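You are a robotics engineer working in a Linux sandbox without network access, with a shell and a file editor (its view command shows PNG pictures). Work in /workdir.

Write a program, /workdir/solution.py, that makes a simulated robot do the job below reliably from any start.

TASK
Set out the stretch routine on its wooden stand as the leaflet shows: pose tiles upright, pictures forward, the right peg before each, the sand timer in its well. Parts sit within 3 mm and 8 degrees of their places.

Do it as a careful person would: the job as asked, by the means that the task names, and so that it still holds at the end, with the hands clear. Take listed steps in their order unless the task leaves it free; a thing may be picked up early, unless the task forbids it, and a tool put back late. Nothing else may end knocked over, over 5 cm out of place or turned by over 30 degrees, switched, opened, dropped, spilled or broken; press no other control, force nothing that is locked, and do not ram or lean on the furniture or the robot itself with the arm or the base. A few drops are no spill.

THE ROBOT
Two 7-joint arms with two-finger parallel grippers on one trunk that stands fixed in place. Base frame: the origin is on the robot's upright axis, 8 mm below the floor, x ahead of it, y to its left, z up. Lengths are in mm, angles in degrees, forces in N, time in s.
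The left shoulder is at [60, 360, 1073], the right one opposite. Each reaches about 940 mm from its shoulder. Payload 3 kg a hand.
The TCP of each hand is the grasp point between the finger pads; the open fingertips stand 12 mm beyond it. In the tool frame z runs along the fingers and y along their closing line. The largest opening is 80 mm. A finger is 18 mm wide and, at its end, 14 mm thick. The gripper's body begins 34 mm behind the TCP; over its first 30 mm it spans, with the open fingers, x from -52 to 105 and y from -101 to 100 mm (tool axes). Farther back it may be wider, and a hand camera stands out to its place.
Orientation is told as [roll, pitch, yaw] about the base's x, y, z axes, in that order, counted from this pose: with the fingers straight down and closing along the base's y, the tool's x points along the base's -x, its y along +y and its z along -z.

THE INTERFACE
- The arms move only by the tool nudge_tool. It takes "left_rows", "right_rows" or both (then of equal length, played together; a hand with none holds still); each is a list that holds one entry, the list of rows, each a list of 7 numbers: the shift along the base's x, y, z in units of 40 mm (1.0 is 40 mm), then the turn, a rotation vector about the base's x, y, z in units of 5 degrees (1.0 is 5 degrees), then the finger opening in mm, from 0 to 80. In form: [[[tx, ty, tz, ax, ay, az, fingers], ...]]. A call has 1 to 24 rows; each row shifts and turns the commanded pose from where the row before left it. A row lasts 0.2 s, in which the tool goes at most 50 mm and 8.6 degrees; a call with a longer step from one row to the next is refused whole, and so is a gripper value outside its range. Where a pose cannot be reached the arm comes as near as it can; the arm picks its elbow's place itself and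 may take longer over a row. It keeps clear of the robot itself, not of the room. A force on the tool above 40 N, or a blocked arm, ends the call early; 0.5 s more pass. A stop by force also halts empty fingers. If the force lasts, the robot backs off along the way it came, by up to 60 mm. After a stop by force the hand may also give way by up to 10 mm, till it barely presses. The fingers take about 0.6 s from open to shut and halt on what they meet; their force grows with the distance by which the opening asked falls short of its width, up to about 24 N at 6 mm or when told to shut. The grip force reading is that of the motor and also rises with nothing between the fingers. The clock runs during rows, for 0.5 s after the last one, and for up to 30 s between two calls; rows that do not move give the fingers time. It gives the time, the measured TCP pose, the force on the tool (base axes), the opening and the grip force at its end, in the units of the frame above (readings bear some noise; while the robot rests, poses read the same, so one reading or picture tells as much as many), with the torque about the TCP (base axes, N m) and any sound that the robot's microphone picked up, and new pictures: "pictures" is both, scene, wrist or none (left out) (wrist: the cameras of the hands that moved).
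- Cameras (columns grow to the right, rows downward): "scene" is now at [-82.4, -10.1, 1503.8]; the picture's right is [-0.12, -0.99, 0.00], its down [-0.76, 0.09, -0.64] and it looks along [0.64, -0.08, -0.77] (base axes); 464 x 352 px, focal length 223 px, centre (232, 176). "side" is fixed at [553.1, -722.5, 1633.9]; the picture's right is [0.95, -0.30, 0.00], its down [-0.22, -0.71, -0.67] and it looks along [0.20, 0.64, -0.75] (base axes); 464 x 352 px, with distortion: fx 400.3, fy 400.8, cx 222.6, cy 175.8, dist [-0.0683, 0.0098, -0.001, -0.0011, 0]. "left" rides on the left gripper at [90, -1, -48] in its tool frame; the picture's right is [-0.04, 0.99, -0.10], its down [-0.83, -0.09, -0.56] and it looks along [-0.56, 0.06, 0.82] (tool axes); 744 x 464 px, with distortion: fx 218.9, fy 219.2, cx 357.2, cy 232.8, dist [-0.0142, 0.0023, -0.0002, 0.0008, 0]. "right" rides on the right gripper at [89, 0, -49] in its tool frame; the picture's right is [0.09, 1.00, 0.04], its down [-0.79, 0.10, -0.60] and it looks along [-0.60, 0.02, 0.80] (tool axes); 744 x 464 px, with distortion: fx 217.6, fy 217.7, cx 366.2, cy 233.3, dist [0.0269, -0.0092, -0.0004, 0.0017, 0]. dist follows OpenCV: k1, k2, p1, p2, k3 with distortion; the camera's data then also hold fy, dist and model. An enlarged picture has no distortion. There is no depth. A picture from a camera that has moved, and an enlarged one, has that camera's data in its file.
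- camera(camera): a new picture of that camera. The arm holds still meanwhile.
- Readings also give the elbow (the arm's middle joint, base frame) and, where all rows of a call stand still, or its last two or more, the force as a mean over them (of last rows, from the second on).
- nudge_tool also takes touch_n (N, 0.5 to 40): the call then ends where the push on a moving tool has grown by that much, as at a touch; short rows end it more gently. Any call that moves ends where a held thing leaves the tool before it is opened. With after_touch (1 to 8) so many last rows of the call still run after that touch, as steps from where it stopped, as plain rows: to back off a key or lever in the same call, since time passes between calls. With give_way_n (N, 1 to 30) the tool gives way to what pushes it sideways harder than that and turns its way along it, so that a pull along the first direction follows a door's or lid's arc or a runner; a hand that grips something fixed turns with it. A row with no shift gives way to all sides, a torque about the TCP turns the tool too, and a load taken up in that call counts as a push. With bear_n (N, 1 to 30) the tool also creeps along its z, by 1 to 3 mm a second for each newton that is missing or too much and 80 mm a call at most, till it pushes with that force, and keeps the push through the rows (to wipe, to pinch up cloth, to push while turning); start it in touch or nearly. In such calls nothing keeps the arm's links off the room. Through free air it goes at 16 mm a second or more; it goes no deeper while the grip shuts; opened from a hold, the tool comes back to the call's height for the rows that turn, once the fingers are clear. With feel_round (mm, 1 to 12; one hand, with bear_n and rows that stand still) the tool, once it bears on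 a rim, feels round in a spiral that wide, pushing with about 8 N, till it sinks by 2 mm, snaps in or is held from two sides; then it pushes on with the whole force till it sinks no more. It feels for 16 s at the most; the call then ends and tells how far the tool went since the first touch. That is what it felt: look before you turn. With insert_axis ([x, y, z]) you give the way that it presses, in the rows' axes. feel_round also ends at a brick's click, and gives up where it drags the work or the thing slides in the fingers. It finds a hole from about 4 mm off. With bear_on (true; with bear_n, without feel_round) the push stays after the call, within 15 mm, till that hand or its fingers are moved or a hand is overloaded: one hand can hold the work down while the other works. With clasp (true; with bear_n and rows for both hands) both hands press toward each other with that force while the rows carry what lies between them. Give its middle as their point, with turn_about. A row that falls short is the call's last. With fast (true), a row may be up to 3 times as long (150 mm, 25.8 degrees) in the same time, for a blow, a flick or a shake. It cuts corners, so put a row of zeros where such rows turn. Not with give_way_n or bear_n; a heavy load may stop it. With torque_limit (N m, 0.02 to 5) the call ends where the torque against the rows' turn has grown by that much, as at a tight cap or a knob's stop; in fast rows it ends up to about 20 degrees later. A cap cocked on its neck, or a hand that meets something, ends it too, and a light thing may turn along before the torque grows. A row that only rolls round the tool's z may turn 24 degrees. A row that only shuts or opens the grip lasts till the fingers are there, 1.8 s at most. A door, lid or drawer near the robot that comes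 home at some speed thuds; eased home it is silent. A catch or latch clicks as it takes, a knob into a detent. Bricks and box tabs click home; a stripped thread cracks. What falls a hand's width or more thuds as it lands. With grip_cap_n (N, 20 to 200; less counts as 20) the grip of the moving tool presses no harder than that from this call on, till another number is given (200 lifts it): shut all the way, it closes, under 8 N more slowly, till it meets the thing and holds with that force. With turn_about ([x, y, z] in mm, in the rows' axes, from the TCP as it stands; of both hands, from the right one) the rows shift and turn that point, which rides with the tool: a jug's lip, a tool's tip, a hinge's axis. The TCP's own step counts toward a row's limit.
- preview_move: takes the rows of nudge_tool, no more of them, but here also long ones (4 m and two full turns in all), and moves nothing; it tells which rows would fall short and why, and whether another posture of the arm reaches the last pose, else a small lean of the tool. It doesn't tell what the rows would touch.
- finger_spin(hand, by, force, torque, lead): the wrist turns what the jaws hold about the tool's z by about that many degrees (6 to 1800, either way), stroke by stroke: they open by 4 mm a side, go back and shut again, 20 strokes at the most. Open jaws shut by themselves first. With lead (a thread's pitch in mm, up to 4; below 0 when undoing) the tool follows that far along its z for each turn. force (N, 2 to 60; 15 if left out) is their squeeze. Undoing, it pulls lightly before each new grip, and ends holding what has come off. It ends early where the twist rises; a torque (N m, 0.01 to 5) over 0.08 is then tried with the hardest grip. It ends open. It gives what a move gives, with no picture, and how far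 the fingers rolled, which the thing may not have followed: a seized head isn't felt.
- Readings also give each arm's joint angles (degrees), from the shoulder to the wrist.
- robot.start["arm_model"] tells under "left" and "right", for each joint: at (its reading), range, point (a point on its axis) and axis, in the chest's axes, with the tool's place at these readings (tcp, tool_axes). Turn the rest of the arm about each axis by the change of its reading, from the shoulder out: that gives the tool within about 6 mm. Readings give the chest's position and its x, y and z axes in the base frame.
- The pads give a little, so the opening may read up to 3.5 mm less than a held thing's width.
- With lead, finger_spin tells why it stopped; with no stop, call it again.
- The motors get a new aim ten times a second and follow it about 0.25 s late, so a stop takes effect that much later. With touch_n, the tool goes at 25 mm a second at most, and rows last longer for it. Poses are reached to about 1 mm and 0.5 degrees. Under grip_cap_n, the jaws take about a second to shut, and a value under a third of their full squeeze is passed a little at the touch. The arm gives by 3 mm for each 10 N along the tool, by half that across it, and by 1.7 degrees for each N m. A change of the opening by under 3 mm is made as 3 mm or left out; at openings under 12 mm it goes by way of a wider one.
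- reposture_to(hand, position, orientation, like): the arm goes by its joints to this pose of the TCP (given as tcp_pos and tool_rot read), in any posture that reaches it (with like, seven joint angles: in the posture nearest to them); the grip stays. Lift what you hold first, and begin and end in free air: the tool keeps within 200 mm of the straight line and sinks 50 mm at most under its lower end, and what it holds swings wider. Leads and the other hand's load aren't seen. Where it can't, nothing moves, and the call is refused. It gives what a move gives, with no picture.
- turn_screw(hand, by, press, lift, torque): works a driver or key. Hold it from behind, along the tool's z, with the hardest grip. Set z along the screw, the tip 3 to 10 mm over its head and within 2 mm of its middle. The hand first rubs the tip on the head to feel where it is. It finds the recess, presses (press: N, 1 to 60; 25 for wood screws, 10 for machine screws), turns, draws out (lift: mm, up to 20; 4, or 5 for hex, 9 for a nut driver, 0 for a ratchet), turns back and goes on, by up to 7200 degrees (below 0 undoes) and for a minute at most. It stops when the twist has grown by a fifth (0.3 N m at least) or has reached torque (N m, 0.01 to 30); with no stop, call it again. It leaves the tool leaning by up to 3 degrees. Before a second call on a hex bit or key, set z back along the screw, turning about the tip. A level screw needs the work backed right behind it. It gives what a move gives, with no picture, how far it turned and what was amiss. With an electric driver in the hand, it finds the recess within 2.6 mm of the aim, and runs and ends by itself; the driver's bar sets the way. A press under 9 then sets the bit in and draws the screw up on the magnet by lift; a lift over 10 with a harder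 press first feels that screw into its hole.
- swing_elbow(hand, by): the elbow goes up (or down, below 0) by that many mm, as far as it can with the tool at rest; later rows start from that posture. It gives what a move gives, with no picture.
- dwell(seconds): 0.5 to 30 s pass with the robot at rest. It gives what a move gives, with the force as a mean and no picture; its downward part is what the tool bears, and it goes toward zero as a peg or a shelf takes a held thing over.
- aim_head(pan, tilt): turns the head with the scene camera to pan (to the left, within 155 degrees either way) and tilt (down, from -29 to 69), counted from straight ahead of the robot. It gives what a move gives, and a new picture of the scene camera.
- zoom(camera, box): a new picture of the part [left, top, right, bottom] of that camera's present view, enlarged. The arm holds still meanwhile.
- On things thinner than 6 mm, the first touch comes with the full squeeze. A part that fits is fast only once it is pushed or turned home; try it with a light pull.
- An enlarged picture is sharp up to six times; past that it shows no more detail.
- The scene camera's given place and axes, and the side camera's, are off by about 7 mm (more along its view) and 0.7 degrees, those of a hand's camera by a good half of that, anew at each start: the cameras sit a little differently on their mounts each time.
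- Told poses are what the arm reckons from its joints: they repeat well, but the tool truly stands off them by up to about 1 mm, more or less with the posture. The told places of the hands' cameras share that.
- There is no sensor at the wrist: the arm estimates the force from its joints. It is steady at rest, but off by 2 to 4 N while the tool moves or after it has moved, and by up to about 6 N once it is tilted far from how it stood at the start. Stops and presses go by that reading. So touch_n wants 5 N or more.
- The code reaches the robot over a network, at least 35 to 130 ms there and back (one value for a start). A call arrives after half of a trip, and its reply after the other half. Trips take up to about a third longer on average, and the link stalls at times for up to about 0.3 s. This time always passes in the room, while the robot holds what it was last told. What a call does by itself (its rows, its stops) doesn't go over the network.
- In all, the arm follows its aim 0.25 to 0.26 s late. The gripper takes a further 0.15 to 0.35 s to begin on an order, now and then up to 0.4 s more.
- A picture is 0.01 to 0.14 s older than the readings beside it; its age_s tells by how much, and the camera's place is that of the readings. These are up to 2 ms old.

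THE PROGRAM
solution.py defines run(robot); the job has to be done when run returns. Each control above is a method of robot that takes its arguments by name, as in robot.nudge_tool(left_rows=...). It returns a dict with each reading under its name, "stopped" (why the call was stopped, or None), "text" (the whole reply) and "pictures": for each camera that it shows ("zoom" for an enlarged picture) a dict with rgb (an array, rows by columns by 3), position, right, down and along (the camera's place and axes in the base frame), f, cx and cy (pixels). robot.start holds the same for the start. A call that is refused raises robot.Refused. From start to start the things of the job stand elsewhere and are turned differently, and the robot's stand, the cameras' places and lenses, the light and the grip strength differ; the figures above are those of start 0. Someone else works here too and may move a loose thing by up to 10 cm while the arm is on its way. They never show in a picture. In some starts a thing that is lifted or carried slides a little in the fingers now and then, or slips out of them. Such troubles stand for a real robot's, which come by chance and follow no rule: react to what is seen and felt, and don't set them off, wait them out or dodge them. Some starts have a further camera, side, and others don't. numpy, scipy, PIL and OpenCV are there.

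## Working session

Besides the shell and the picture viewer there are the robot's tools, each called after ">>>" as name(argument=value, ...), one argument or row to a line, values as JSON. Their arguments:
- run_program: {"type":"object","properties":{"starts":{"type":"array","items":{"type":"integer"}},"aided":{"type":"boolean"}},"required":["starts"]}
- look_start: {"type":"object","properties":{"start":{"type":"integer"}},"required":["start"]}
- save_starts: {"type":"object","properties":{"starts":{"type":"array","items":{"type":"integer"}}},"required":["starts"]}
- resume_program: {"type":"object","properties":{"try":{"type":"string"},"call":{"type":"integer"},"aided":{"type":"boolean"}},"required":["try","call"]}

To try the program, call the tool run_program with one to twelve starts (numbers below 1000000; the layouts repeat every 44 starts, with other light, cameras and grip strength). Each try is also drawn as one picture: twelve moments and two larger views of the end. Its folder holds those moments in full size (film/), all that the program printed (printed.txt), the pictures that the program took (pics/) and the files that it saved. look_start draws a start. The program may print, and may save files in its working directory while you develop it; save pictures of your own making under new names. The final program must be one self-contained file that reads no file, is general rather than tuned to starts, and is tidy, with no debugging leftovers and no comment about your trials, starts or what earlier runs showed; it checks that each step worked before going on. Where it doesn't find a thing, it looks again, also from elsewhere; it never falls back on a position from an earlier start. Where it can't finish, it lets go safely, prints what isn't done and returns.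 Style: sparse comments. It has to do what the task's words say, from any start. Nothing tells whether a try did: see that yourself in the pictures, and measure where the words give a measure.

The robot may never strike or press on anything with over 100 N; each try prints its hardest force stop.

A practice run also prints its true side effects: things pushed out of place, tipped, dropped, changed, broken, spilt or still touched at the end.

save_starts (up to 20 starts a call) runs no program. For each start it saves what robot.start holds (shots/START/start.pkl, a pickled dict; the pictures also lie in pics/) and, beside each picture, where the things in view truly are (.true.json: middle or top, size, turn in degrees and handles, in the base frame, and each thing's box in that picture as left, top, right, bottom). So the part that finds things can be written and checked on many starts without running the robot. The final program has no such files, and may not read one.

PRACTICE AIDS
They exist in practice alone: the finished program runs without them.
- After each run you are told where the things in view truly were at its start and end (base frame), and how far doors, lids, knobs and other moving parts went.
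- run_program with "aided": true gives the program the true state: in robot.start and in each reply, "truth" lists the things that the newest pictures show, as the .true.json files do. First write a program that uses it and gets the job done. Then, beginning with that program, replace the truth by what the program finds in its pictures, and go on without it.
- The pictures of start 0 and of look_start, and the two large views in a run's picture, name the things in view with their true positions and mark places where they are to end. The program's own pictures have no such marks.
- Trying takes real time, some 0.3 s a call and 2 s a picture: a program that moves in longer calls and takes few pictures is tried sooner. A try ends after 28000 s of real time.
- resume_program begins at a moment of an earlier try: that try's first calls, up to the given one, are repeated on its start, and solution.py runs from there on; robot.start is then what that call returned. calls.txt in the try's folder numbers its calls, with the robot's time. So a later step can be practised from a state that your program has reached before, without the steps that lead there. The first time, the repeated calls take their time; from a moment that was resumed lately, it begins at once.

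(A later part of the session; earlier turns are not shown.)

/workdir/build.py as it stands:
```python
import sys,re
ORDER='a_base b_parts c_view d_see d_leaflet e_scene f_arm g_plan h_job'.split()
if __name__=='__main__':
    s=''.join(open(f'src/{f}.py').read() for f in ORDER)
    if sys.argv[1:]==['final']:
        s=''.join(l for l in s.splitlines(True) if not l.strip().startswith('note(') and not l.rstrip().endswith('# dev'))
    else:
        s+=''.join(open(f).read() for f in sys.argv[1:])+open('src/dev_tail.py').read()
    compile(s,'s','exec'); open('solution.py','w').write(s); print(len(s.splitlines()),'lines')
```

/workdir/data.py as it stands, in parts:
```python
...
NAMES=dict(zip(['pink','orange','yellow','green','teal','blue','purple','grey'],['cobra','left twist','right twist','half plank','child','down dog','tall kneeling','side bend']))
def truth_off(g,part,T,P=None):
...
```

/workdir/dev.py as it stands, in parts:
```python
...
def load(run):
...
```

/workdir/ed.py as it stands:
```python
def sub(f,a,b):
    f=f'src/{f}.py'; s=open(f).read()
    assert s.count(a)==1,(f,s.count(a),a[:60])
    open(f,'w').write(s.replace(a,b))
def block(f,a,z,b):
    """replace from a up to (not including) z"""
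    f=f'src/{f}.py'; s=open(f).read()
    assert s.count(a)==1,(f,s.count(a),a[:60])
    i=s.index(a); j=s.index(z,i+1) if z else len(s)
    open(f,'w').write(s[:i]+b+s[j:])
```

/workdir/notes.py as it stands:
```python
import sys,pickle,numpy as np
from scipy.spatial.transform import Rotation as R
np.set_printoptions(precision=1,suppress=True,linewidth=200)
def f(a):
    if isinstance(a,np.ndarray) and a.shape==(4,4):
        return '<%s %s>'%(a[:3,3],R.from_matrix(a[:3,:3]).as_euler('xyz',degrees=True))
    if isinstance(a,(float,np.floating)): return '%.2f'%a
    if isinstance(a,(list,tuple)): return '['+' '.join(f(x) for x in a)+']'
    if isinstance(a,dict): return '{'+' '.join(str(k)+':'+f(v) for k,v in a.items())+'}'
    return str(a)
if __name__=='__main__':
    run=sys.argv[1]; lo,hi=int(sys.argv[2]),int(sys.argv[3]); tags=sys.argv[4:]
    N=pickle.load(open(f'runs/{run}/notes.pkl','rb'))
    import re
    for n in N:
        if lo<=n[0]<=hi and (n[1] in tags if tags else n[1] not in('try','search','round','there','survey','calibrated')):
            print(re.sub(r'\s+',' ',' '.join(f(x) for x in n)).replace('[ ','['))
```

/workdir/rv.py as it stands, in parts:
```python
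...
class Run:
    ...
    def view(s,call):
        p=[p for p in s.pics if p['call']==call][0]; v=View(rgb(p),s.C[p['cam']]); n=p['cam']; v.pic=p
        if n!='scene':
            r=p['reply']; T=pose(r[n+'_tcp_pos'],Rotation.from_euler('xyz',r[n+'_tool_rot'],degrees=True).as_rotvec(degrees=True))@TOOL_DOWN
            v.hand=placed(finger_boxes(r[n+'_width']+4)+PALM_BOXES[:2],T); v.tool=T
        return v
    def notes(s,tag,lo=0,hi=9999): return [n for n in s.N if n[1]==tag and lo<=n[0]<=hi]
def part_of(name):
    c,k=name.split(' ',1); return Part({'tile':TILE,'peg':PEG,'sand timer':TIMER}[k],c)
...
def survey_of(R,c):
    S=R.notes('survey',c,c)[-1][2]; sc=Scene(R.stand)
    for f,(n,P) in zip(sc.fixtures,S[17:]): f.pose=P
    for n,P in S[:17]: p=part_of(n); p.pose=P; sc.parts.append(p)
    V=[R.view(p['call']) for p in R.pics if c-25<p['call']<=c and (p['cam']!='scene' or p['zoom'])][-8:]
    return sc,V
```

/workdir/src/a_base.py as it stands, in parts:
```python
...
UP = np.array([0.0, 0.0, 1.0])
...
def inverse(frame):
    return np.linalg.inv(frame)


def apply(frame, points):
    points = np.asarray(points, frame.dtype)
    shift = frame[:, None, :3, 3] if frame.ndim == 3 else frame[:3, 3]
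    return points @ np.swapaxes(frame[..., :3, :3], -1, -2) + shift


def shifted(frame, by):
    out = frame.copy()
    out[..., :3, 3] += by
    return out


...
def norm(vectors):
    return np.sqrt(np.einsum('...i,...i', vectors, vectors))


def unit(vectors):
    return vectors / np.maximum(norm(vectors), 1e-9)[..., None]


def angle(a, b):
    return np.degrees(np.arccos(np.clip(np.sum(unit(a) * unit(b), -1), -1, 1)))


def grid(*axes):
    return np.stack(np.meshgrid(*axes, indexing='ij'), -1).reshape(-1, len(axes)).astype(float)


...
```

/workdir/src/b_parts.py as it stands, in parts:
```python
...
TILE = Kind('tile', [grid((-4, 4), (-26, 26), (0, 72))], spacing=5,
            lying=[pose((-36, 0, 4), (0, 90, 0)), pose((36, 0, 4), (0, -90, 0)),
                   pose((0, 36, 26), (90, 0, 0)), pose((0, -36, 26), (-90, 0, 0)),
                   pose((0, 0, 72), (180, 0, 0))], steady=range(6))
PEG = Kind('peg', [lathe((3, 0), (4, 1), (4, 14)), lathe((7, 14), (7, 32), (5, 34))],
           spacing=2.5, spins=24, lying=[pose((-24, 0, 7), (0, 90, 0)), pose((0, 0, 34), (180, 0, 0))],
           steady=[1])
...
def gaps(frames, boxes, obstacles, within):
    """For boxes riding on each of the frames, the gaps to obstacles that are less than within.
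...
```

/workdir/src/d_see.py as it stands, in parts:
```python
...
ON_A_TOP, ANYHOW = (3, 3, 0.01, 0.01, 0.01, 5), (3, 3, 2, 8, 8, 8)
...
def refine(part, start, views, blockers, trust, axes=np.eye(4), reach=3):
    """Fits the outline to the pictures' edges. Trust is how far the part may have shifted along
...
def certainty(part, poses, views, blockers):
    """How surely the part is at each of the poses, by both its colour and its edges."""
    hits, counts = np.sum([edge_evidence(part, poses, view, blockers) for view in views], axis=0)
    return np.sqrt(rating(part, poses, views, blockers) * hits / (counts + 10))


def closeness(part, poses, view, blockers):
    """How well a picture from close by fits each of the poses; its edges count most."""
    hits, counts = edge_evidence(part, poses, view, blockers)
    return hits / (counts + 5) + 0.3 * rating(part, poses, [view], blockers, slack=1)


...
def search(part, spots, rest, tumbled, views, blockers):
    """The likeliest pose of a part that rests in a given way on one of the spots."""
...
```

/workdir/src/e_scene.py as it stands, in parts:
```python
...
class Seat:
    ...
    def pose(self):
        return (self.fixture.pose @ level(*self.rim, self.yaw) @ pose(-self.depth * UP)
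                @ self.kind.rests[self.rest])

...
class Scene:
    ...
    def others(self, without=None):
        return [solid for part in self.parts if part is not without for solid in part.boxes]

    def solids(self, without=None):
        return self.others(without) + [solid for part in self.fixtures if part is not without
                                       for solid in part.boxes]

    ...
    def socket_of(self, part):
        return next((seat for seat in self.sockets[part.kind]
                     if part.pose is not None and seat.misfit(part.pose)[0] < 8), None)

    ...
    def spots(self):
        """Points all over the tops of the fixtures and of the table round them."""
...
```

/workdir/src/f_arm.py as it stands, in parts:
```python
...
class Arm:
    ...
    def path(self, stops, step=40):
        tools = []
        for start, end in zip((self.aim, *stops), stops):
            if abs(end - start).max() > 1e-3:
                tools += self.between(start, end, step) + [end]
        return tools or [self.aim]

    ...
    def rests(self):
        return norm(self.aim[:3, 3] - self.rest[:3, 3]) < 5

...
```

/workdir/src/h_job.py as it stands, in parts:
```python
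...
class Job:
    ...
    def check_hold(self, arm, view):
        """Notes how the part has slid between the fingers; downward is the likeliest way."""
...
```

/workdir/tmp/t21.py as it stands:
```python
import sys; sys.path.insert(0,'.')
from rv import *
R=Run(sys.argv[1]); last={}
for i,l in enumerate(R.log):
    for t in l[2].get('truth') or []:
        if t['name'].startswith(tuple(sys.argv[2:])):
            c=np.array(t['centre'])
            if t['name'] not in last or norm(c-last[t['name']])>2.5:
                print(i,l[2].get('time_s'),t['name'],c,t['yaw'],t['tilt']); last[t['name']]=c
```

View /workdir/tmp/a.png

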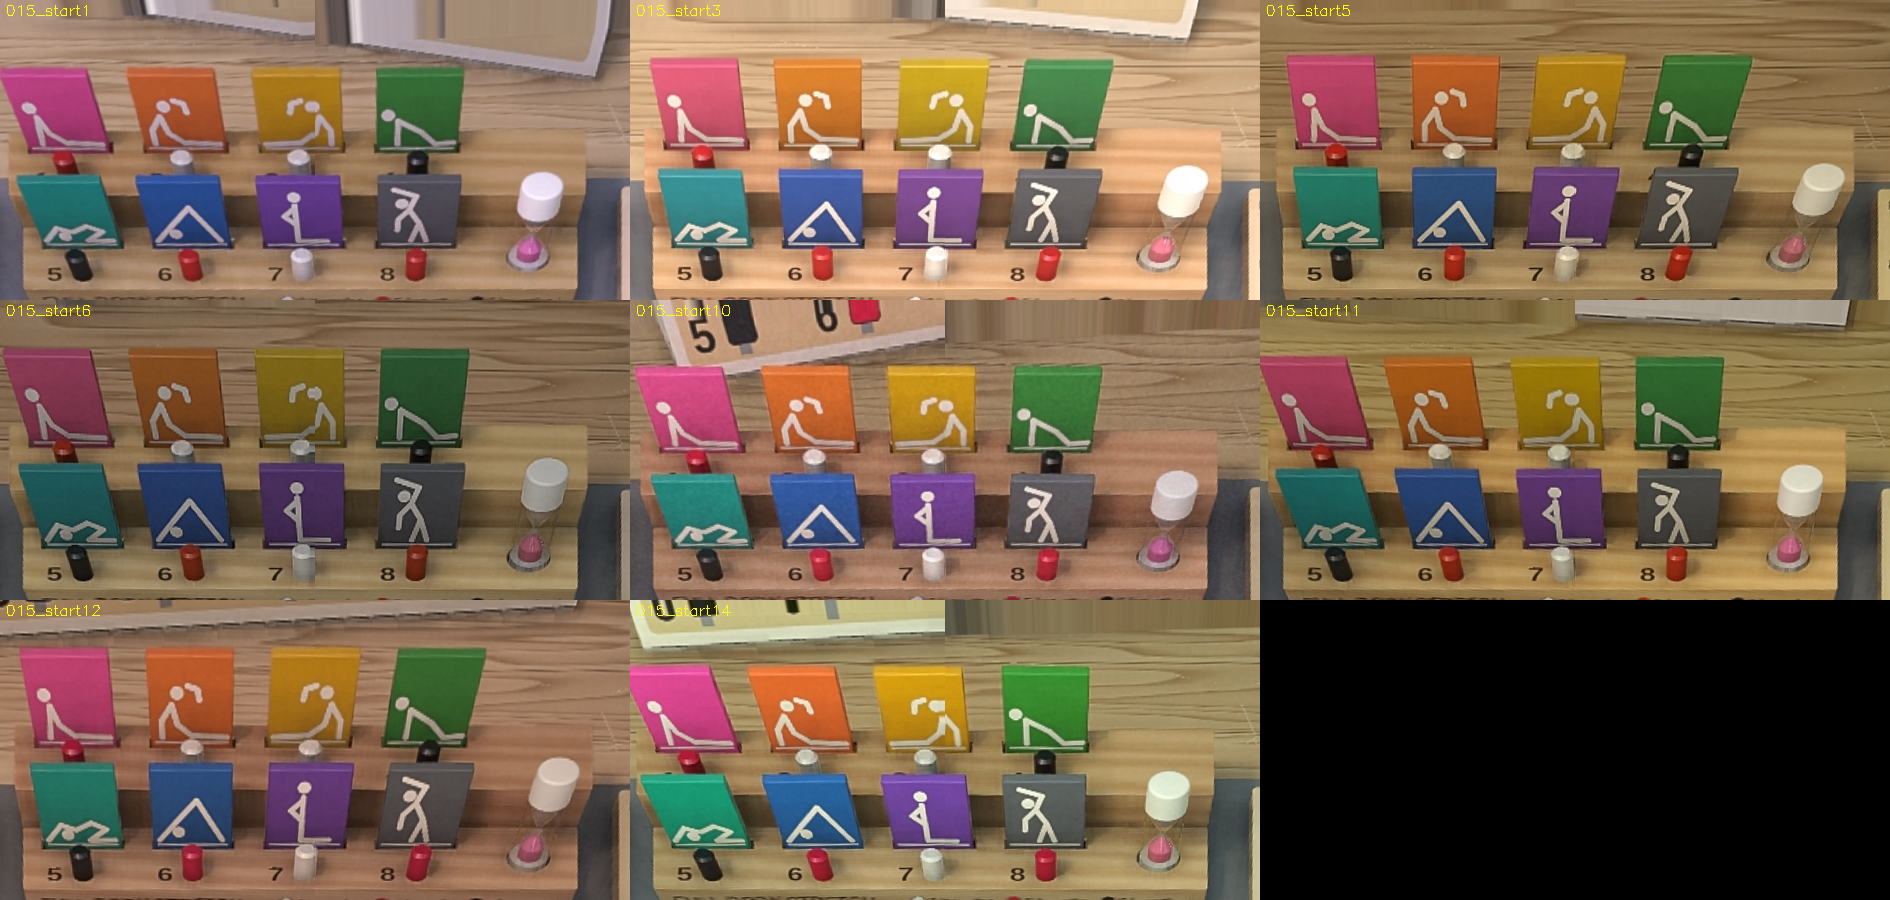

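```bash
cd /workdir && export OMP_NUM_THREADS=1 && cat tmp/t14.py tmp/t15.py; python notes.py 015_start14 451 480; python notes.py 015_start14 525 550;  python notes.py 015_start3 288 311; python tmp/t21.py 015_start3 'tall kneeling' | head -20
```

```text
import sys; sys.path.insert(0,'.')
from rv import *
ims=[]
for a in sys.argv[1:]:
    run,c=a.split(':'); c=int(c); R=Run(run)
    ref=R.notes('reference',0,c)[-1]; p=part_of(ref[2]); v0=R.view(ref[0]); A=inverse(v0.tool)@ref[4]; v=R.view(c)
    ims+=[draw_part(globals(),v0,p,ref[4],[],400),draw_part(globals(),v,p,v.tool@A,[],400),draw_part(globals(),v,p,R.notes('hold',c,c)[0][3],[],400)]
mont(ims,'tmp/a.png',3)
import sys,time; sys.path.insert(0,'.')
from rv import *
import rv
from multiprocessing import Pool
class A: pass
def one(run):
  R=Run(run); out=[]; j=Job.__new__(Job); j.scene=Scene(R.stand); j.close_up=lambda a,v:v; got=[]; rv.note=lambda *a: got.append(a)
  for n in R.N:
    if n[1]=='reference':
        v=R.view(n[0]); a=A(); a.part=part_of(n[2]); a.held=inverse(v.tool)@n[3]; a.taken=v.tool
        shifts=grid(*[np.arange(-1.5,1.6,.5)]*3); g=pose(shifts)@a.held
        a.apparent=g[np.argmax(closeness(a.part,v.tool@g,v,j.scene.solids())-0.01*norm(shifts)**2)]
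    if n[1]=='hold':
        v=R.view(n[0]); a.pose=v.tool; t=time.time(); j.check_hold(a,v); g=got[-1]
        T=[p for p in R.pics if p['call']<=n[0] and not p['zoom']][-1]['reply'].get('truth'); off=truth_off(vars(rv),a.part,T,g[2])[0] if T else None
        if norm(g[3])>2.1 or (off is not None and 3<norm(off)<28): out.append(f'{run}:{n[0]} {n[2]} {g[3]} {g[4]:.2f} {g[5]:.2f} off {off} {time.time()-t:.1f}s')
  return '\n'.join(out)
with Pool(2) as P: print(*filter(None,P.map(one,sys.argv[1:],1)),sep='\n')
451 move red peg 4.66 right 14 <[557. -157.1 819.4] [180. 25. -94.2]> wood strip <[567. -18. 807.6] [-0. 0. -3.5]>
455 seen red peg <[558.6 -126.8 810.6] [-175.7 90. 91.1]>
459 gripped red peg -0.45 12.80 [0.3 1.4 1. ]
461 reference red peg <[558. -126.8 810.6] [93.3 89.8 0.5]> <[558.5 -126.8 810.6] [93.3 89.8 0.5]>
464 hold red peg <[558.4 -127. 832.7] [93.3 89.8 0.5]> [-1. 0. 1.] 0.46 0.53
468 hold red peg <[566.9 -18.2 847.7] [-0.3 -0.1 -18.2]> [0. 0. 1.] 0.88 0.88
468 seat wood strip <[570.9 44.6 803.6] [-0. 0. -3.5]>
472 hold red peg <[572.5 -19.5 810.1] [0. -0.1 -18.6]> [-14. 0. 12.] 0.70 0.75
472 seat wood strip <[571. 44.3 803.6] [-0. 0. -3.5]>
475 hold red peg <[567.2 -18.2 827.7] [0. -0.1 -18.6]> [0. 0. 0.] 0.74 0.74
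475 seat wood strip <[570.7 44.5 803.6] [-0. -0. -3.5]>
477 lower 0 0 -2.40 [0.3 0.4 -0.5]
478 lower 0 0 -5.39 [0.5 1.1 -1.4]
478 put red peg True [0.5 1.1 -1.4]
480 move red peg 1.12 left 14 <[565.4 -18.3 839.2] [180. -30. -3.5]> wood stand <[676.6 -38.3 813.4] [0. 0. -3.6]>
525 move red peg 3.56 right 14 <[609.2 -36.4 819.4] [-180. 25. 156.5]> wood stand <[676.8 -38.5 813.7] [0. 0. -3.5]>
529 seen red peg <[636.4 -48.3 810.6] [172. 90. -31.6]>
532 gripped red peg -0.33 12.80 [1.2 0.1 0.2]
534 reference red peg <[636.4 -48.2 810.6] [-92. 89.8 64.5]> <[635.4 -49.4 810.4] [-92. 89.8 64.5]>
537 hold red peg <[635.8 -47.9 832.6] [-92. 89.8 64.5]> [0. 0. 2.] 0.41 0.57
542 hold red peg <[680.5 -39.5 831.3] [0.2 0. -18.3]> [-13. 0. 11.] 0.47 0.67
542 digits [3]
542 seat wood stand <[675.6 38.7 803.7] [0. 0. -3.5]>
545 hold red peg <[676.7 -38.5 833.9] [-0.1 -0.1 -18.7]> [1. 0. -1.] 0.57 0.59
545 digits [3]
545 seat wood stand <[675.6 38.7 803.7] [0. 0. -3.5]>
547 lower 0 0 -2.08 [0.6 0.4 0.1]
548 lower 0 0 -2.15 [1.1 0.6 -1. ]
548 put red peg True [1.1 0.6 -1. ]
288 stand 23 7 <[731.5 -49.1 801.8] [0. 0. -0.2]>
288 move purple tile 7.74 left 52 <[690.1 -32.4 817.1] [180. 15. -176.7]> wood rack <[637.7 -301.2 805. ] [-0. -0. 179.8]>
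291 seen purple tile <[748.1 -30.5 806. ] [-143.9 -90. 146.2]>
294 gripped purple tile -0.17 51.70 [-0.1 0.1 0.9]
295 reference purple tile <[748.1 -30. 806. ] [-95.9 -89.9 98.2]> <[748.4 -30.5 806.6] [-95.9 -89.9 98.2]>
297 hold purple tile <[726.4 -31.3 805.7] [-47. -89.9 49.3]> [-3. 0. -3.] 0.27 0.51
302 hold purple tile <[638. -301.6 913.9] [-0.2 -0.1 179.9]> [-3. 0. 1.] 0.47 0.54
302 seat wood rack <[731.4 -301.3 802. ] [0. 0. -0.3]>
305 hold purple tile <[638.9 -300.3 819.9] [-0.2 -0.1 179.9]> [-2. 0. 0.] 0.49 0.51
305 seat wood rack <[731.6 -301.3 802. ] [0. 0. -0.3]>
307 lower 0 0 -1.66 [0.1 -1.7 0.6]
308 lower 0 0 -8.82 [0.8 -2.9 -1.2]
308 put purple tile True [0.8 -2.9 -1.2]
311 move purple tile 2.33 right 52 <[639.6 -300.8 872.8] [180. -20. 179.7]> wood stand <[769.5 -52.2 809.8] [0. 0. -0.2]>
0 0.0 tall kneeling pose tile [702. 203. 841.] 90.0 0
265 508.6 tall kneeling pose tile [702. 203. 864.] 90.0 1
267 514.4 tall kneeling pose tile [687.  21. 887.] 29.0 18
268 517.9 tall kneeling pose tile [709. -30. 823.] -86.0 61
296 579.4 tall kneeling pose tile [688. -32. 823.] -87.0 61
298 585.1 tall kneeling pose tile [673. -97. 976.] -143.0 61
299 590.5 tall kneeling pose tile [ 659. -170.  952.] 91.0 151
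300 592.7 tall kneeling pose tile [ 619. -302.  953.] 91.0 151
303 596.6 tall kneeling pose tile [ 622. -301.  878.] 91.0 151
304 598.6 tall kneeling pose tile [ 622. -301.  859.] 91.0 151
307 602.3 tall kneeling pose tile [ 622. -301.  842.] 91.0 151
308 604.0 tall kneeling pose tile [ 622. -301.  836.] 91.0 150
309 605.4 tall kneeling pose tile [ 637. -301.  819.] 90.0 90
349 697.0 tall kneeling pose tile [ 637. -301.  841.] 90.0 90
351 702.7 tall kneeling pose tile [682. -92. 903.] 180.0 57
352 707.9 tall kneeling pose tile [769. -53. 887.] -90.0 0
355 711.6 tall kneeling pose tile [768. -52. 869.] -90.0 0
358 715.8 tall kneeling pose tile [769. -52. 846.] -90.0 1
```

```bash
cd /workdir && export OMP_NUM_THREADS=1 && python tmp/t14.py 015_start14:472 015_start14:542 015_start3:297 && cp tmp/a.png tmp/b.png && python tmp/t12.py 015_start3 288 'purple tile'; cat tmp/t12.py; python notes.py 015_start3 288 288 try | grep purple
```

```text
[[ 0.   -0.06 -1.   17.36]
 [-0.    1.   -0.06 20.25]
 [ 1.    0.    0.    4.  ]
 [ 0.    0.    0.    1.  ]]
(array([  3.81,  -1.04, -17.04]), {'name': 'tall kneeling pose tile', 'centre': [709.0, -30.0, 823.0], 'size': [52.0, 8.0, 72.0], 'yaw': -86.0, 'tilt': 61, 'foot_top_z': [802.0, 845.0]})
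2 0.36850300500721
reach [np.int64(72), np.int64(63)]
import sys; sys.path.insert(0,'.')
from rv import *
run,call,name=sys.argv[1],int(sys.argv[2]),sys.argv[3]
R=Run(run); sc,V=survey_of(R,call)
class Rb: start=R.log[0][2]
arms=[Arm(Rb,n) for n in('left','right')]; pl=Planner(sc,arms,[])
ims=[]
T=[t for v in V for t in v.pic['reply'].get('truth') or []]
for p in sc.parts:
    if str(p)==name and p.pose is not None and not sc.socket_of(p):
        print((inverse(sc.mat.pose)@p.pose).round(2)); print(truth_off(globals(),p,T))
        c,t=pl.grip_costs(p,[p.pose],GRIPS[p.kind]); print(np.isfinite(c).sum(),c.min())
        t=t.reshape(-1,4,4); print('reach',[np.isfinite(a.strain(t[t[:,2,2]<0])).sum() for a in arms])
        ims+=[draw_part(globals(),v,p,p.pose,sc.solids(p)) for v in V if v.shows(v.project(apply(p.pose,p.kind.heart)))]
mont(ims,'tmp/a.png',4)
288 try purple tile [0.2 0.5 0.5 0.2 0.2 0.5 0.5 0.2]
```

View /workdir/tmp/b.png

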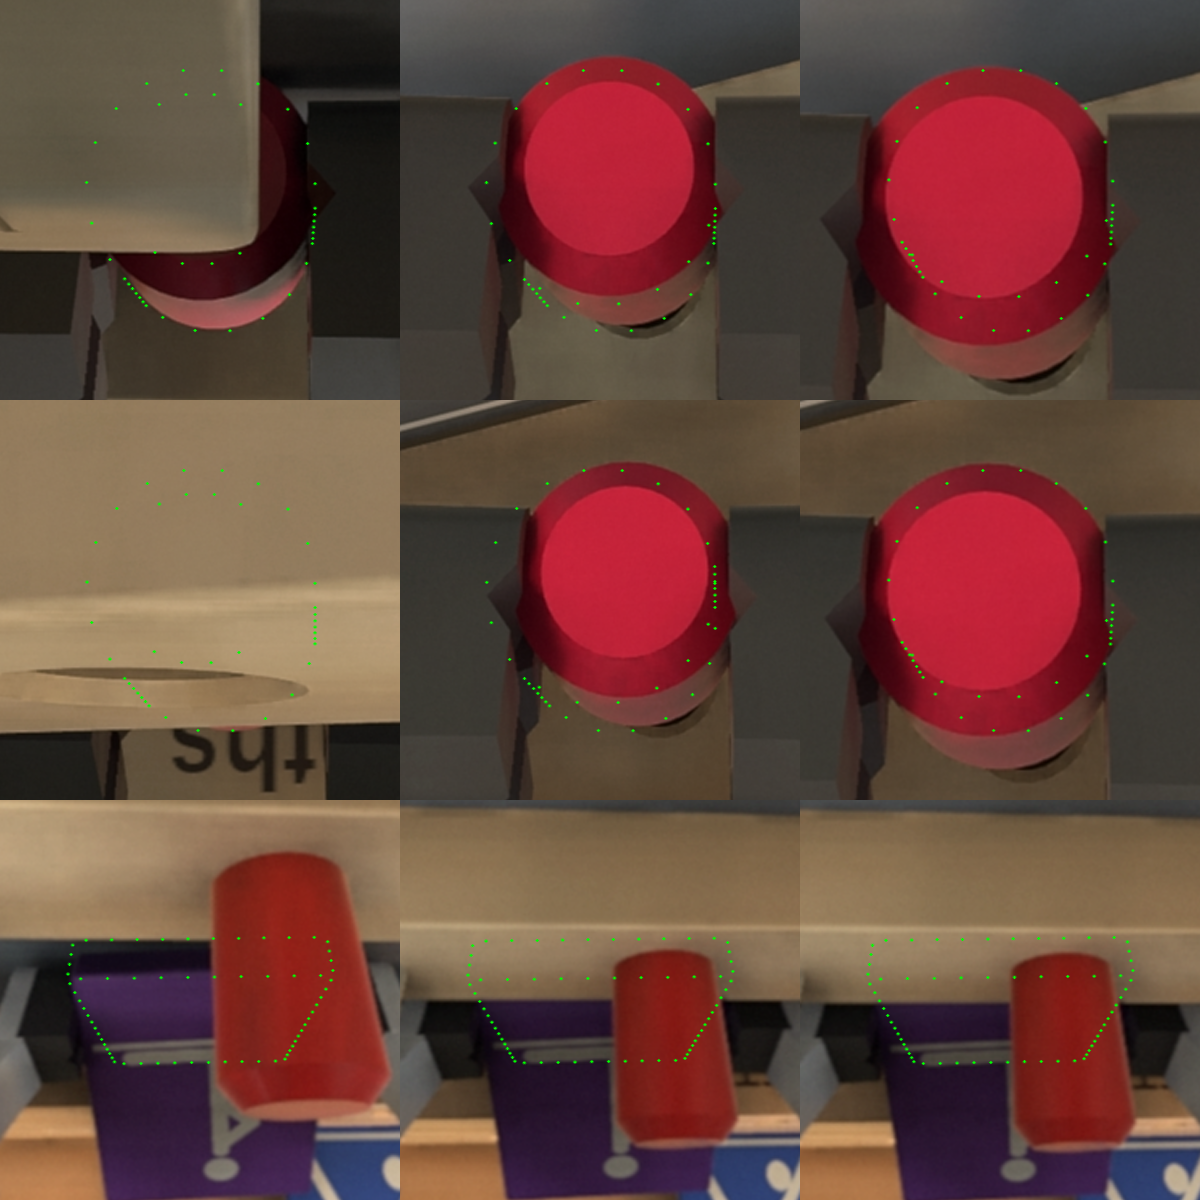

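View /workdir/tmp/a.png

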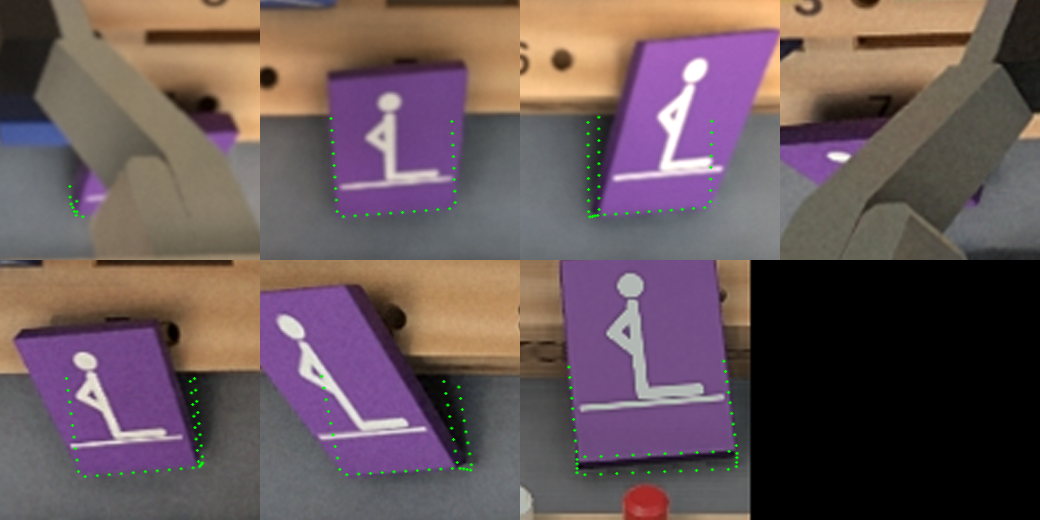

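```bash
cd /workdir && export OMP_NUM_THREADS=1 && cat > tmp/t31.py <<'E'
import sys,time; sys.path.insert(0,'.')
from rv import *
import rv,glob
from multiprocessing import Pool
class A: pass
def old(j,a,v): j.check_hold(a,v)
def new(j,arm,view):
    blockers=j.scene.solids()
    slides = grid(np.arange(-22, 23), [0], np.arange(-22, 23))
    downs = unit(np.linspace(-arm.taken[2, :3], -arm.pose[2, :3], 9) * (1, 0, 1))
    along = slides @ downs.T
    askew = np.sqrt((norm(slides) ** 2 - abs(along).max(1) ** 2).clip(0))
    least = 4.5 if arm.part.kind is TILE else 2.1
    doubt = (0.035 + 0.08 * (along.max(1) < 0) + 0.06 * (askew - 0.8).clip(0, 2))*(norm(slides) > least)
    scores = closeness(arm.part, arm.pose @ pose(slides) @ arm.apparent, view, blockers)-doubt
    best=np.r_[np.argsort(-scores)[:12],np.argmax(scores-doubt*100),np.argmin(norm(slides))]
    nudges=grid((-0.5,0,0.5),np.arange(-1.2,1.3,0.4),(-0.5,0,0.5))
    fine=closeness(arm.part, arm.pose @ pose((slides[best,None]+nudges).reshape(-1,3)) @ arm.apparent, view, blockers).reshape(len(best),-1).max(1)
    slide=slides[best[np.argmax(fine-doubt[best])]]
    if norm(slide) > least:
        arm.held, arm.apparent = shifted(arm.held, slide), shifted(arm.apparent, slide)
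VAR=[(old,1),(new,1),(new,0)]
def one(run):
  R=Run(run); out=[]; j=Job.__new__(Job); j.scene=Scene(R.stand); j.close_up=lambda a,v:v
  for n in R.N:
    if n[1]=='reference':
        v=R.view(n[0]); arms=[]
        for f,ref in VAR:
            a=A(); a.part=part_of(n[2]); a.held=inverse(v.tool)@n[3]; a.taken=v.tool; a.apparent=inverse(v.tool)@n[4] if ref else a.held; arms.append(a)
        h0=a.held; ep=n[0]
    if n[1]=='hold':
        v=R.view(n[0]); T=[p for p in R.pics if p['call']<=n[0] and not p['zoom']][-1]['reply'].get('truth'); row=[]
        for (f,ref),a in zip(VAR,arms):
            a.pose=v.tool; f(j,a,v); row.append((a.held-h0)[:3,3])
        off=truth_off(vars(rv),a.part,T,v.tool@h0)[0] if T else None
        out.append((run,ep,n[0],n[2],None if off is None or norm(off)>30 else -off@v.tool[:3,:3],row))
  return out
if __name__=='__main__':
  runs=[r[5:] for p in sys.argv[1:] for r in sorted(glob.glob(f'runs/{p}*'))]
  with Pool(2) as P: res=sum(P.map(one,runs,1),[])
  pickle.dump(res,open('tmp/hold.pkl','wb')); print(len(res),sum(r[4] is not None for r in res))
  last={r[:2]:r for r in res}
  bad=np.zeros(len(VAR),int)
  for r in last.values():
    t=r[4] if r[4] is not None else np.zeros(3); e=norm((np.array(r[5])-t)*(1,0,1))>3.2; bad+=e
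    if e.any(): print(r[0],r[2],r[3],'true',None if r[4] is None else t.round(0),*[x[[0,2]].astype(int) for x in r[5]])
  print(len(last),bad,'true slides',sum(r[4] is not None and norm(r[4])>5 for r in last.values()))
E
timeout 570 python tmp/t31.py 015 2>&1 | tail -50
```

```text
535 510
015_start12 438 purple tile true [ 4.  0. -1.] [0 0] [0 0] [0 0]
015_start14 475 red peg true [1. 0. 0.] [-14  12] [0 0] [0 0]
015_start14 545 red peg true [-0. -0.  1.] [-13  11] [0 0] [0 0]
015_start14 698 purple tile true [-3.  0.  3.] [0 0] [0 0] [0 0]
015_start3 305 purple tile true [ -1.   1. -17.] [0 0] [0 0] [0 0]
015_start5 527 red peg true [ 1.  1. -0.] [0 0] [-18  15] [-20  16]
183 [5 4 4] true slides 2
```

```bash
cd /workdir && export OMP_NUM_THREADS=1 && cp tmp/hold.pkl tmp/hold15.pkl && timeout 575 python tmp/t31.py 012 013 014 2>&1 | tail -50; python - <<'E'
import pickle,numpy as np
res=pickle.load(open('/workdir/tmp/hold.pkl','rb'))+pickle.load(open('/workdir/tmp/hold15.pkl','rb'))
seen=set()
for r in res:
    if r[4] is not None and np.linalg.norm(r[4])>5 and r[:2] not in seen:
        seen.add(r[:2]); print(r[0],r[1],r[2],r[3],r[4].round(),*[x[[0,2]].astype(int) for x in r[5]])
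E
```

```text
1034 996
013_start0 269 grey tile true [-1. -1.  3.] [0 0] [0 0] [0 0]
014_start47 100 orange tile true [-13.   0.   7.] [-12   6] [-15   8] [-17   9]
014_start49 89 pink tile true [ 2. -1.  9.] [-1 12] [ 0 11] [ 0 11]
014_start49 684 teal tile true [ 1.  1. -3.] [0 0] [0 0] [0 0]
014_start49 745 blue tile true [  1.   1. -13.] [0 0] [0 0] [0 0]
014_start49 831 blue tile true [ 0. -1. -2.] [ 15 -12] [-5 -5] [0 0]
014_start49 929 blue tile true [ 1. -0. -4.] [0 0] [0 0] [0 0]
014_start49 1194 blue tile true [ 2.  1. -4.] [0 0] [0 0] [0 0]
014_start49 1254 blue tile true [0. 1. 6.] [ 0 10] [0 9] [0 9]
014_start49 1339 blue tile true [-2.  1. -8.] [0 0] [0 0] [0 0]
014_start49 1388 teal tile true [ -0.  -1. -15.] [0 0] [0 0] [-18  12]
014_start49 1488 teal tile true [-3.  0. -2.] [-6  2] [-6  2] [-6  3]
014_start50 233 yellow tile true [-24.   1.  -9.] [-24   2] [-19  -1] [-23   1]
014_start55 297 orange tile true [ 3. -0. -6.] [0 0] [0 0] [0 0]
014_start56 271 yellow tile true [-5.  0. 18.] [-6 18] [-7 19] [-8 20]
014_start56 518 yellow tile true [-3.  0. 19.] [-5 21] [-5 21] [-5 22]
014_start56 580 yellow tile true [-11.  -0.  -1.] [-9 10] [-9 10] [-8  9]
014_start59 469 yellow tile true [ 2.  1. -2.] [0 0] [0 0] [0 0]
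014_start59 613 black peg true [-1. -0.  1.] [-14  12] [0 0] [-4  3]
417 [16 13 16] true slides 19
013_start13 510 513 yellow tile [12.  0. 13.] [10 13] [10 14] [10 14]
013_start7 76 79 pink tile [-4. -0.  8.] [-5  7] [-5  8] [-6  9]
014_start45 271 273 green tile [-19.   0.  16.] [-19  16] [-18  16] [-19  16]
014_start47 98 100 orange tile [-13.   0.   7.] [-12   6] [-15   8] [-17   9]
014_start47 110 112 orange tile [-9.  0.  8.] [-8  9] [-8  8] [-9  9]
014_start49 87 89 pink tile [ 2. -1.  9.] [-1 12] [ 0 11] [ 0 11]
014_start49 510 566 yellow tile [ 12.   1. -20.] [ 12 -18] [ 12 -18] [ 11 -18]
014_start49 738 740 blue tile [  1.   1. -14.] [0 0] [0 0] [0 0]
014_start49 1247 1252 blue tile [-0.  1.  6.] [ 0 10] [0 9] [0 9]
014_start49 1267 1337 blue tile [-2.  1. -7.] [0 0] [0 0] [0 0]
014_start49 1380 1382 teal tile [  0.   1. -14.] [0 0] [0 0] [0 0]
014_start50 218 226 yellow tile [-27.   3.  -3.] [-5 -8] [-5 -8] [-5 -8]
014_start54 138 140 teal tile [-3.  0. 18.] [-4 19] [-4 19] [-4 19]
014_start54 153 155 teal tile [ 2. -1. 12.] [ 3 12] [ 2 12] [ 2 12]
014_start55 290 292 orange tile [ 2.  1. -6.] [0 0] [0 0] [0 0]
014_start55 329 331 orange tile [-1.  0. 11.] [-1 12] [ 0 11] [ 0 12]
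014_start56 269 271 yellow tile [-5.  0. 18.] [-6 18] [-7 19] [-8 20]
014_start56 511 516 yellow tile [-3.  1. 19.] [-5 21] [-5 21] [-5 22]
014_start56 546 552 yellow tile [-6. -0.  5.] [-9 10] [-9 10] [-8  9]
015_start14 211 213 blue tile [-1.  0.  5.] [-2  7] [-2  7] [-2  7]
015_start3 295 297 purple tile [ -2.   1. -17.] [0 0] [0 0] [0 0]
```

```bash
cd /workdir && export OMP_NUM_THREADS=1 && python - <<'E'
from ed import *
sub('h_job',"""        slides = grid(np.arange(-22, 23), [0], np.arange(-22, 23))
""","""        slides = grid(np.arange(-22, 23), [0], np.arange(-22, 23))
        slides = slides[norm(slides) < (12 if arm.part.kind is PEG else 30)]
""")
E
cat > tmp/t32.py <<'E'
import sys,time; sys.path.insert(0,'.')
from rv import *
import rv,glob
from multiprocessing import Pool
def cases(run):
    R=Run(run); seen=[]; out=[]
    for n in R.notes('survey'):
        sc,V=survey_of(R,n[0]) if 0 else (None,None)
        T=[t for p in R.pics if n[0]-25<p['call']<=n[0] for t in p['reply'].get('truth') or []][::-1]
        sc=Scene(R.stand)
        for f,(_,P) in zip(sc.fixtures,n[2][17:]): f.pose=P
        for i,(name,P) in enumerate(n[2][:8]):
            p=part_of(name); t=[t for t in T if t['name'].startswith(NAMES[p.colour])]
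            if not t: continue
            t=t[0]; c=np.array(t['centre'])
            if t['tilt']>8 and not any(norm(c-s)<4 for s in seen): seen.append(c); out.append((run,n[0],i,t))
    return out
def one(c):
    run,call,i,t=c; R=Run(run); sc,V=survey_of(R,call); p=sc.parts[i]; was=p.pose; p.pose=None; row=[]
    err=lambda P:(norm(apply(P,(0,0,36))-t['centre']),abs(abs(angle(P[:3,2],UP)-90)-abs(t['tilt']-90)))
    t0=time.time()
    for tumbled in (False,True):
        G=[search(p,sc.spots(),rest,tumbled,V,sc.solids()) for rest in p.kind.rests[:4]]
        P=np.array([refine(p,g,V,sc.solids(),tr) for tr in (ON_A_TOP,ANYHOW) for g in G]); s=certainty(p,P,V,sc.solids()); s[4:]-=.06
        s[gaps(P,p.kind.boxes,sc.others(),within=-4)[0]]=0
        k=s.argmax(); pen=gaps(P[k:k+1],p.kind.boxes,[b for f in sc.fixtures for b in f.boxes],0)[1].min(initial=0)
        row.append('%.2f k%d e%4.1f a%3.0f pen%3.0f'%(s[k],k,*err(P[k]),pen))
    return f'{run}:{call} {p} tilt{t["tilt"]} was {"None" if was is None else "%.1f/%.0f"%err(was)} | '+' | '.join(row)+f' {time.time()-t0:.0f}s'
if __name__=='__main__':
  runs=[r[5:] for p in sys.argv[1:] for r in sorted(glob.glob(f'runs/{p}*'))]
  with Pool(2) as P:
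    C=sum(P.map(cases,runs),[]); print(len(C),flush=True); pickle.dump(C,open('tmp/fallen.pkl','wb'))
    for r in P.imap(one,C): print(r,flush=True)
E
timeout 575 python tmp/t32.py 012 013 014 015 2>&1 | tail -70
```

```text
48
013_start13:160 yellow tile tilt90 was 0.4/0 | 0.67 k7 e 0.4 a  0 pen -2 | 0.72 k3 e 0.7 a  1 pen -2 25s
013_start13:444 yellow tile tilt90 was 0.6/0 | 0.69 k1 e 0.6 a  0 pen -0 | 0.68 k2 e 0.6 a  1 pen -1 30s
013_start13:536 yellow tile tilt90 was 0.4/0 | 0.71 k1 e 2.1 a  0 pen -0 | 0.73 k2 e 1.3 a  4 pen -6 25s
013_start7:150 yellow tile tilt90 was 1.0/0 | 0.71 k2 e 1.0 a  0 pen  0 | 0.70 k2 e 1.2 a  1 pen  0 27s
014_start45:198 green tile tilt110 was 1.2/1 | 0.38 k3 e10.5 a 20 pen-12 | 0.64 k3 e 1.2 a  1 pen -2 21s
014_start45:231 green tile tilt90 was 1.2/0 | 0.68 k3 e 1.2 a  0 pen -0 | 0.69 k3 e 0.4 a  1 pen -2 21s
014_start47:267 purple tile tilt10 was 2.0/1 | 0.32 k3 e12.4 a 80 pen  0 | 0.65 k0 e 2.3 a  2 pen-11 28s
014_start47:301 purple tile tilt180 was 1.9/0 | 0.64 k4 e 2.0 a  0 pen -2 | 0.69 k3 e 1.8 a  1 pen -3 25s
014_start47:522 purple tile tilt90 was 1.0/1 | 0.66 k6 e 1.7 a  0 pen -2 | 0.68 k1 e 7.0 a  1 pen-12 26s
014_start49:80 pink tile tilt13 was 3.6/7 | 0.45 k4 e 1.9 a  6 pen -5 | 0.63 k1 e 2.4 a  2 pen-10 24s
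014_start49:370 blue tile tilt18 was 2.7/3 | 0.41 k3 e 1.3 a 72 pen  0 | 0.68 k2 e 2.3 a  2 pen-17 30s
014_start49:445 pink tile tilt21 was 3.2/2 | 0.28 k0 e10.7 a 21 pen  0 | 0.55 k0 e 4.4 a  1 pen -8 24s
014_start49:445 blue tile tilt128 was 22.8/38 | 0.49 k1 e22.8 a 38 pen -8 | 0.70 k2 e 1.9 a  1 pen -2 30s
014_start49:588 pink tile tilt19 was 1.8/3 | 0.33 k3 e 2.0 a 71 pen -0 | 0.57 k5 e 2.1 a  1 pen-16 26s
014_start49:588 yellow tile tilt90 was 2.3/0 | 0.70 k1 e 2.3 a  0 pen  0 | 0.71 k2 e 2.3 a  2 pen -0 22s
014_start49:588 green tile tilt88 was 105.9/0 | 0.52 k2 e 4.7 a  2 pen -1 | 0.58 k2 e 2.5 a  1 pen -1 19s
014_start49:588 blue tile tilt109 was 14.7/19 | 0.57 k2 e14.7 a 19 pen -8 | 0.75 k2 e 1.6 a  1 pen -3 32s
014_start49:730 teal tile tilt64 was 15.9/26 | 0.51 k1 e15.9 a 26 pen -8 | 0.65 k2 e 2.1 a  3 pen -3 30s
014_start49:771 blue tile tilt90 was 1.3/0 | 0.72 k2 e 1.3 a  0 pen  0 | 0.72 k2 e 1.0 a  2 pen -1 29s
014_start49:956 blue tile tilt65 was 15.8/25 | 0.48 k1 e15.8 a 25 pen -4 | 0.66 k2 e 1.2 a  0 pen -0 30s
014_start49:1240 blue tile tilt90 was 1.2/0 | 0.67 k2 e 1.2 a  0 pen -5 | 0.68 k1 e 2.7 a  0 pen -5 32s
014_start49:1372 teal tile tilt67 was 13.8/23 | 0.52 k2 e13.8 a 23 pen -8 | 0.68 k1 e 1.6 a  1 pen -4 30s
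014_start49:1372 blue tile tilt62 was 16.7/28 | 0.48 k1 e16.7 a 28 pen-22 | 0.66 k1 e 1.7 a  0 pen -3 30s
014_start50:80 pink tile tilt90 was 0.4/0 | 0.44 k1 e11.0 a  0 pen -8 | 0.71 k2 e 0.4 a  1 pen -1 26s
014_start50:80 green tile tilt10 was 5.1/1 | 0.39 k3 e11.8 a 80 pen -0 | 0.73 k1 e 1.2 a  1 pen-10 25s
014_start50:155 yellow tile tilt90 was 0.5/0 | 0.69 k3 e 0.5 a  0 pen -0 | 0.69 k3 e 1.0 a  0 pen -1 33s
014_start50:191 green tile tilt84 was 1.2/1 | 0.00 k0 e33.9 a 84 pen -0 | 0.69 k2 e 1.2 a  0 pen  0 26s
014_start50:838 pink tile tilt180 was 1.5/0 | 0.38 k7 e13.8 a 90 pen  0 | 0.44 k3 e13.0 a 90 pen  0 27s
014_start54:217 purple tile tilt90 was 1.1/0 | 0.75 k1 e 1.1 a  0 pen  0 | 0.74 k1 e 1.0 a  1 pen -1 26s
014_start54:250 grey tile tilt95 was 1.3/1 | 0.42 k1 e 7.0 a  5 pen -8 | 0.39 k3 e151.5 a  3 pen  0 26s
014_start55:105 orange tile tilt28 was None | 0.36 k1 e649.7 a 62 pen -0 | 0.42 k1 e646.7 a 62 pen-12 21s
014_start55:105 purple tile tilt11 was 2.2/2 | 0.29 k0 e23.0 a 11 pen -0 | 0.57 k2 e 2.4 a  3 pen-12 23s
014_start55:219 orange tile tilt90 was 0.1/0 | 0.67 k2 e 0.1 a  0 pen -0 | 0.67 k1 e 0.3 a  1 pen -1 22s
014_start55:282 orange tile tilt90 was 6.4/0 | 0.55 k5 e 6.0 a  0 pen -7 | 0.69 k2 e 1.6 a  1 pen -2 22s
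014_start55:448 orange tile tilt180 was 0.2/0 | 0.43 k3 e12.2 a 90 pen  0 | 0.46 k3 e12.3 a 87 pen -0 22s
014_start55:745 orange tile tilt150 was None | 0.37 k3 e305.3 a 60 pen -0 | 0.55 k7 e 1.0 a  0 pen-17 22s
014_start56:138 pink tile tilt90 was 0.7/0 | 0.61 k3 e 0.7 a  0 pen -0 | 0.58 k6 e 0.9 a  0 pen -1 32s
014_start56:328 yellow tile tilt90 was 0.7/0 | 0.74 k2 e 0.7 a  0 pen -0 | 0.74 k1 e 2.1 a  2 pen -3 33s
014_start56:361 green tile tilt10 was 1.2/0 | 0.35 k3 e12.3 a 80 pen  0 | 0.52 k3 e13.9 a 80 pen  0 23s
014_start56:609 yellow tile tilt90 was 1.1/0 | 0.76 k2 e 1.6 a  0 pen -0 | 0.71 k1 e 2.8 a  4 pen -8 27s
014_start59:142 yellow tile tilt101 was None | 0.42 k3 e376.3 a 11 pen -7 | 0.51 k0 e14.5 a 70 pen-15 26s
014_start59:388 yellow tile tilt90 was 1.8/0 | 0.63 k3 e 1.8 a  0 pen -0 | 0.58 k7 e 1.6 a  0 pen  0 24s
014_start59:456 yellow tile tilt109 was 3.6/1 | 0.42 k3 e221.8 a 19 pen -7 | 0.52 k7 e 0.7 a  0 pen -1 23s
```

```bash
cd /workdir && export OMP_NUM_THREADS=1 && cat > tmp/t33.py <<'E'
import sys; sys.path.insert(0,'.')
from rv import *
import glob,collections
D=collections.defaultdict(list)
for r in sorted(glob.glob('runs/01[345]*')):
    R=Run(r[5:])
    for n in R.notes('survey')[:6]:
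        sc,V=survey_of(R,n[0]); T=[t for v in V[::-1] for t in v.pic['reply'].get('truth') or []]
        for p in sc.parts:
            if p.pose is None: continue
            s=certainty(p,p.pose[None],V,sc.solids(p))[0]; D[(p.kind.name,p.colour if p.kind is not TILE or p.colour=='grey' else '',bool(sc.socket_of(p)))].append(s)
for k in sorted(D): print(k,len(D[k]),np.percentile(D[k],[0,5,25,50,75]).round(2).tolist())
E
timeout 575 python tmp/t33.py
```

```text
('peg', 'black', False) 60 [0.51, 0.54, 0.59, 0.62, 0.65]
('peg', 'black', True) 150 [0.57, 0.59, 0.65, 0.69, 0.71]
('peg', 'red', False) 56 [0.49, 0.53, 0.61, 0.64, 0.67]
('peg', 'red', True) 259 [0.53, 0.66, 0.7, 0.73, 0.74]
('peg', 'white', False) 15 [0.63, 0.65, 0.68, 0.68, 0.71]
('peg', 'white', True) 298 [0.56, 0.6, 0.62, 0.65, 0.67]
('sand timer', 'white', False) 81 [0.51, 0.55, 0.58, 0.6, 0.62]
('sand timer', 'white', True) 24 [0.55, 0.56, 0.58, 0.6, 0.6]
('tile', '', False) 67 [0.49, 0.51, 0.65, 0.69, 0.71]
('tile', '', True) 665 [0.53, 0.59, 0.64, 0.67, 0.69]
('tile', 'grey', False) 1 [0.58, 0.58, 0.58, 0.58, 0.58]
('tile', 'grey', True) 104 [0.45, 0.52, 0.57, 0.61, 0.64]
```

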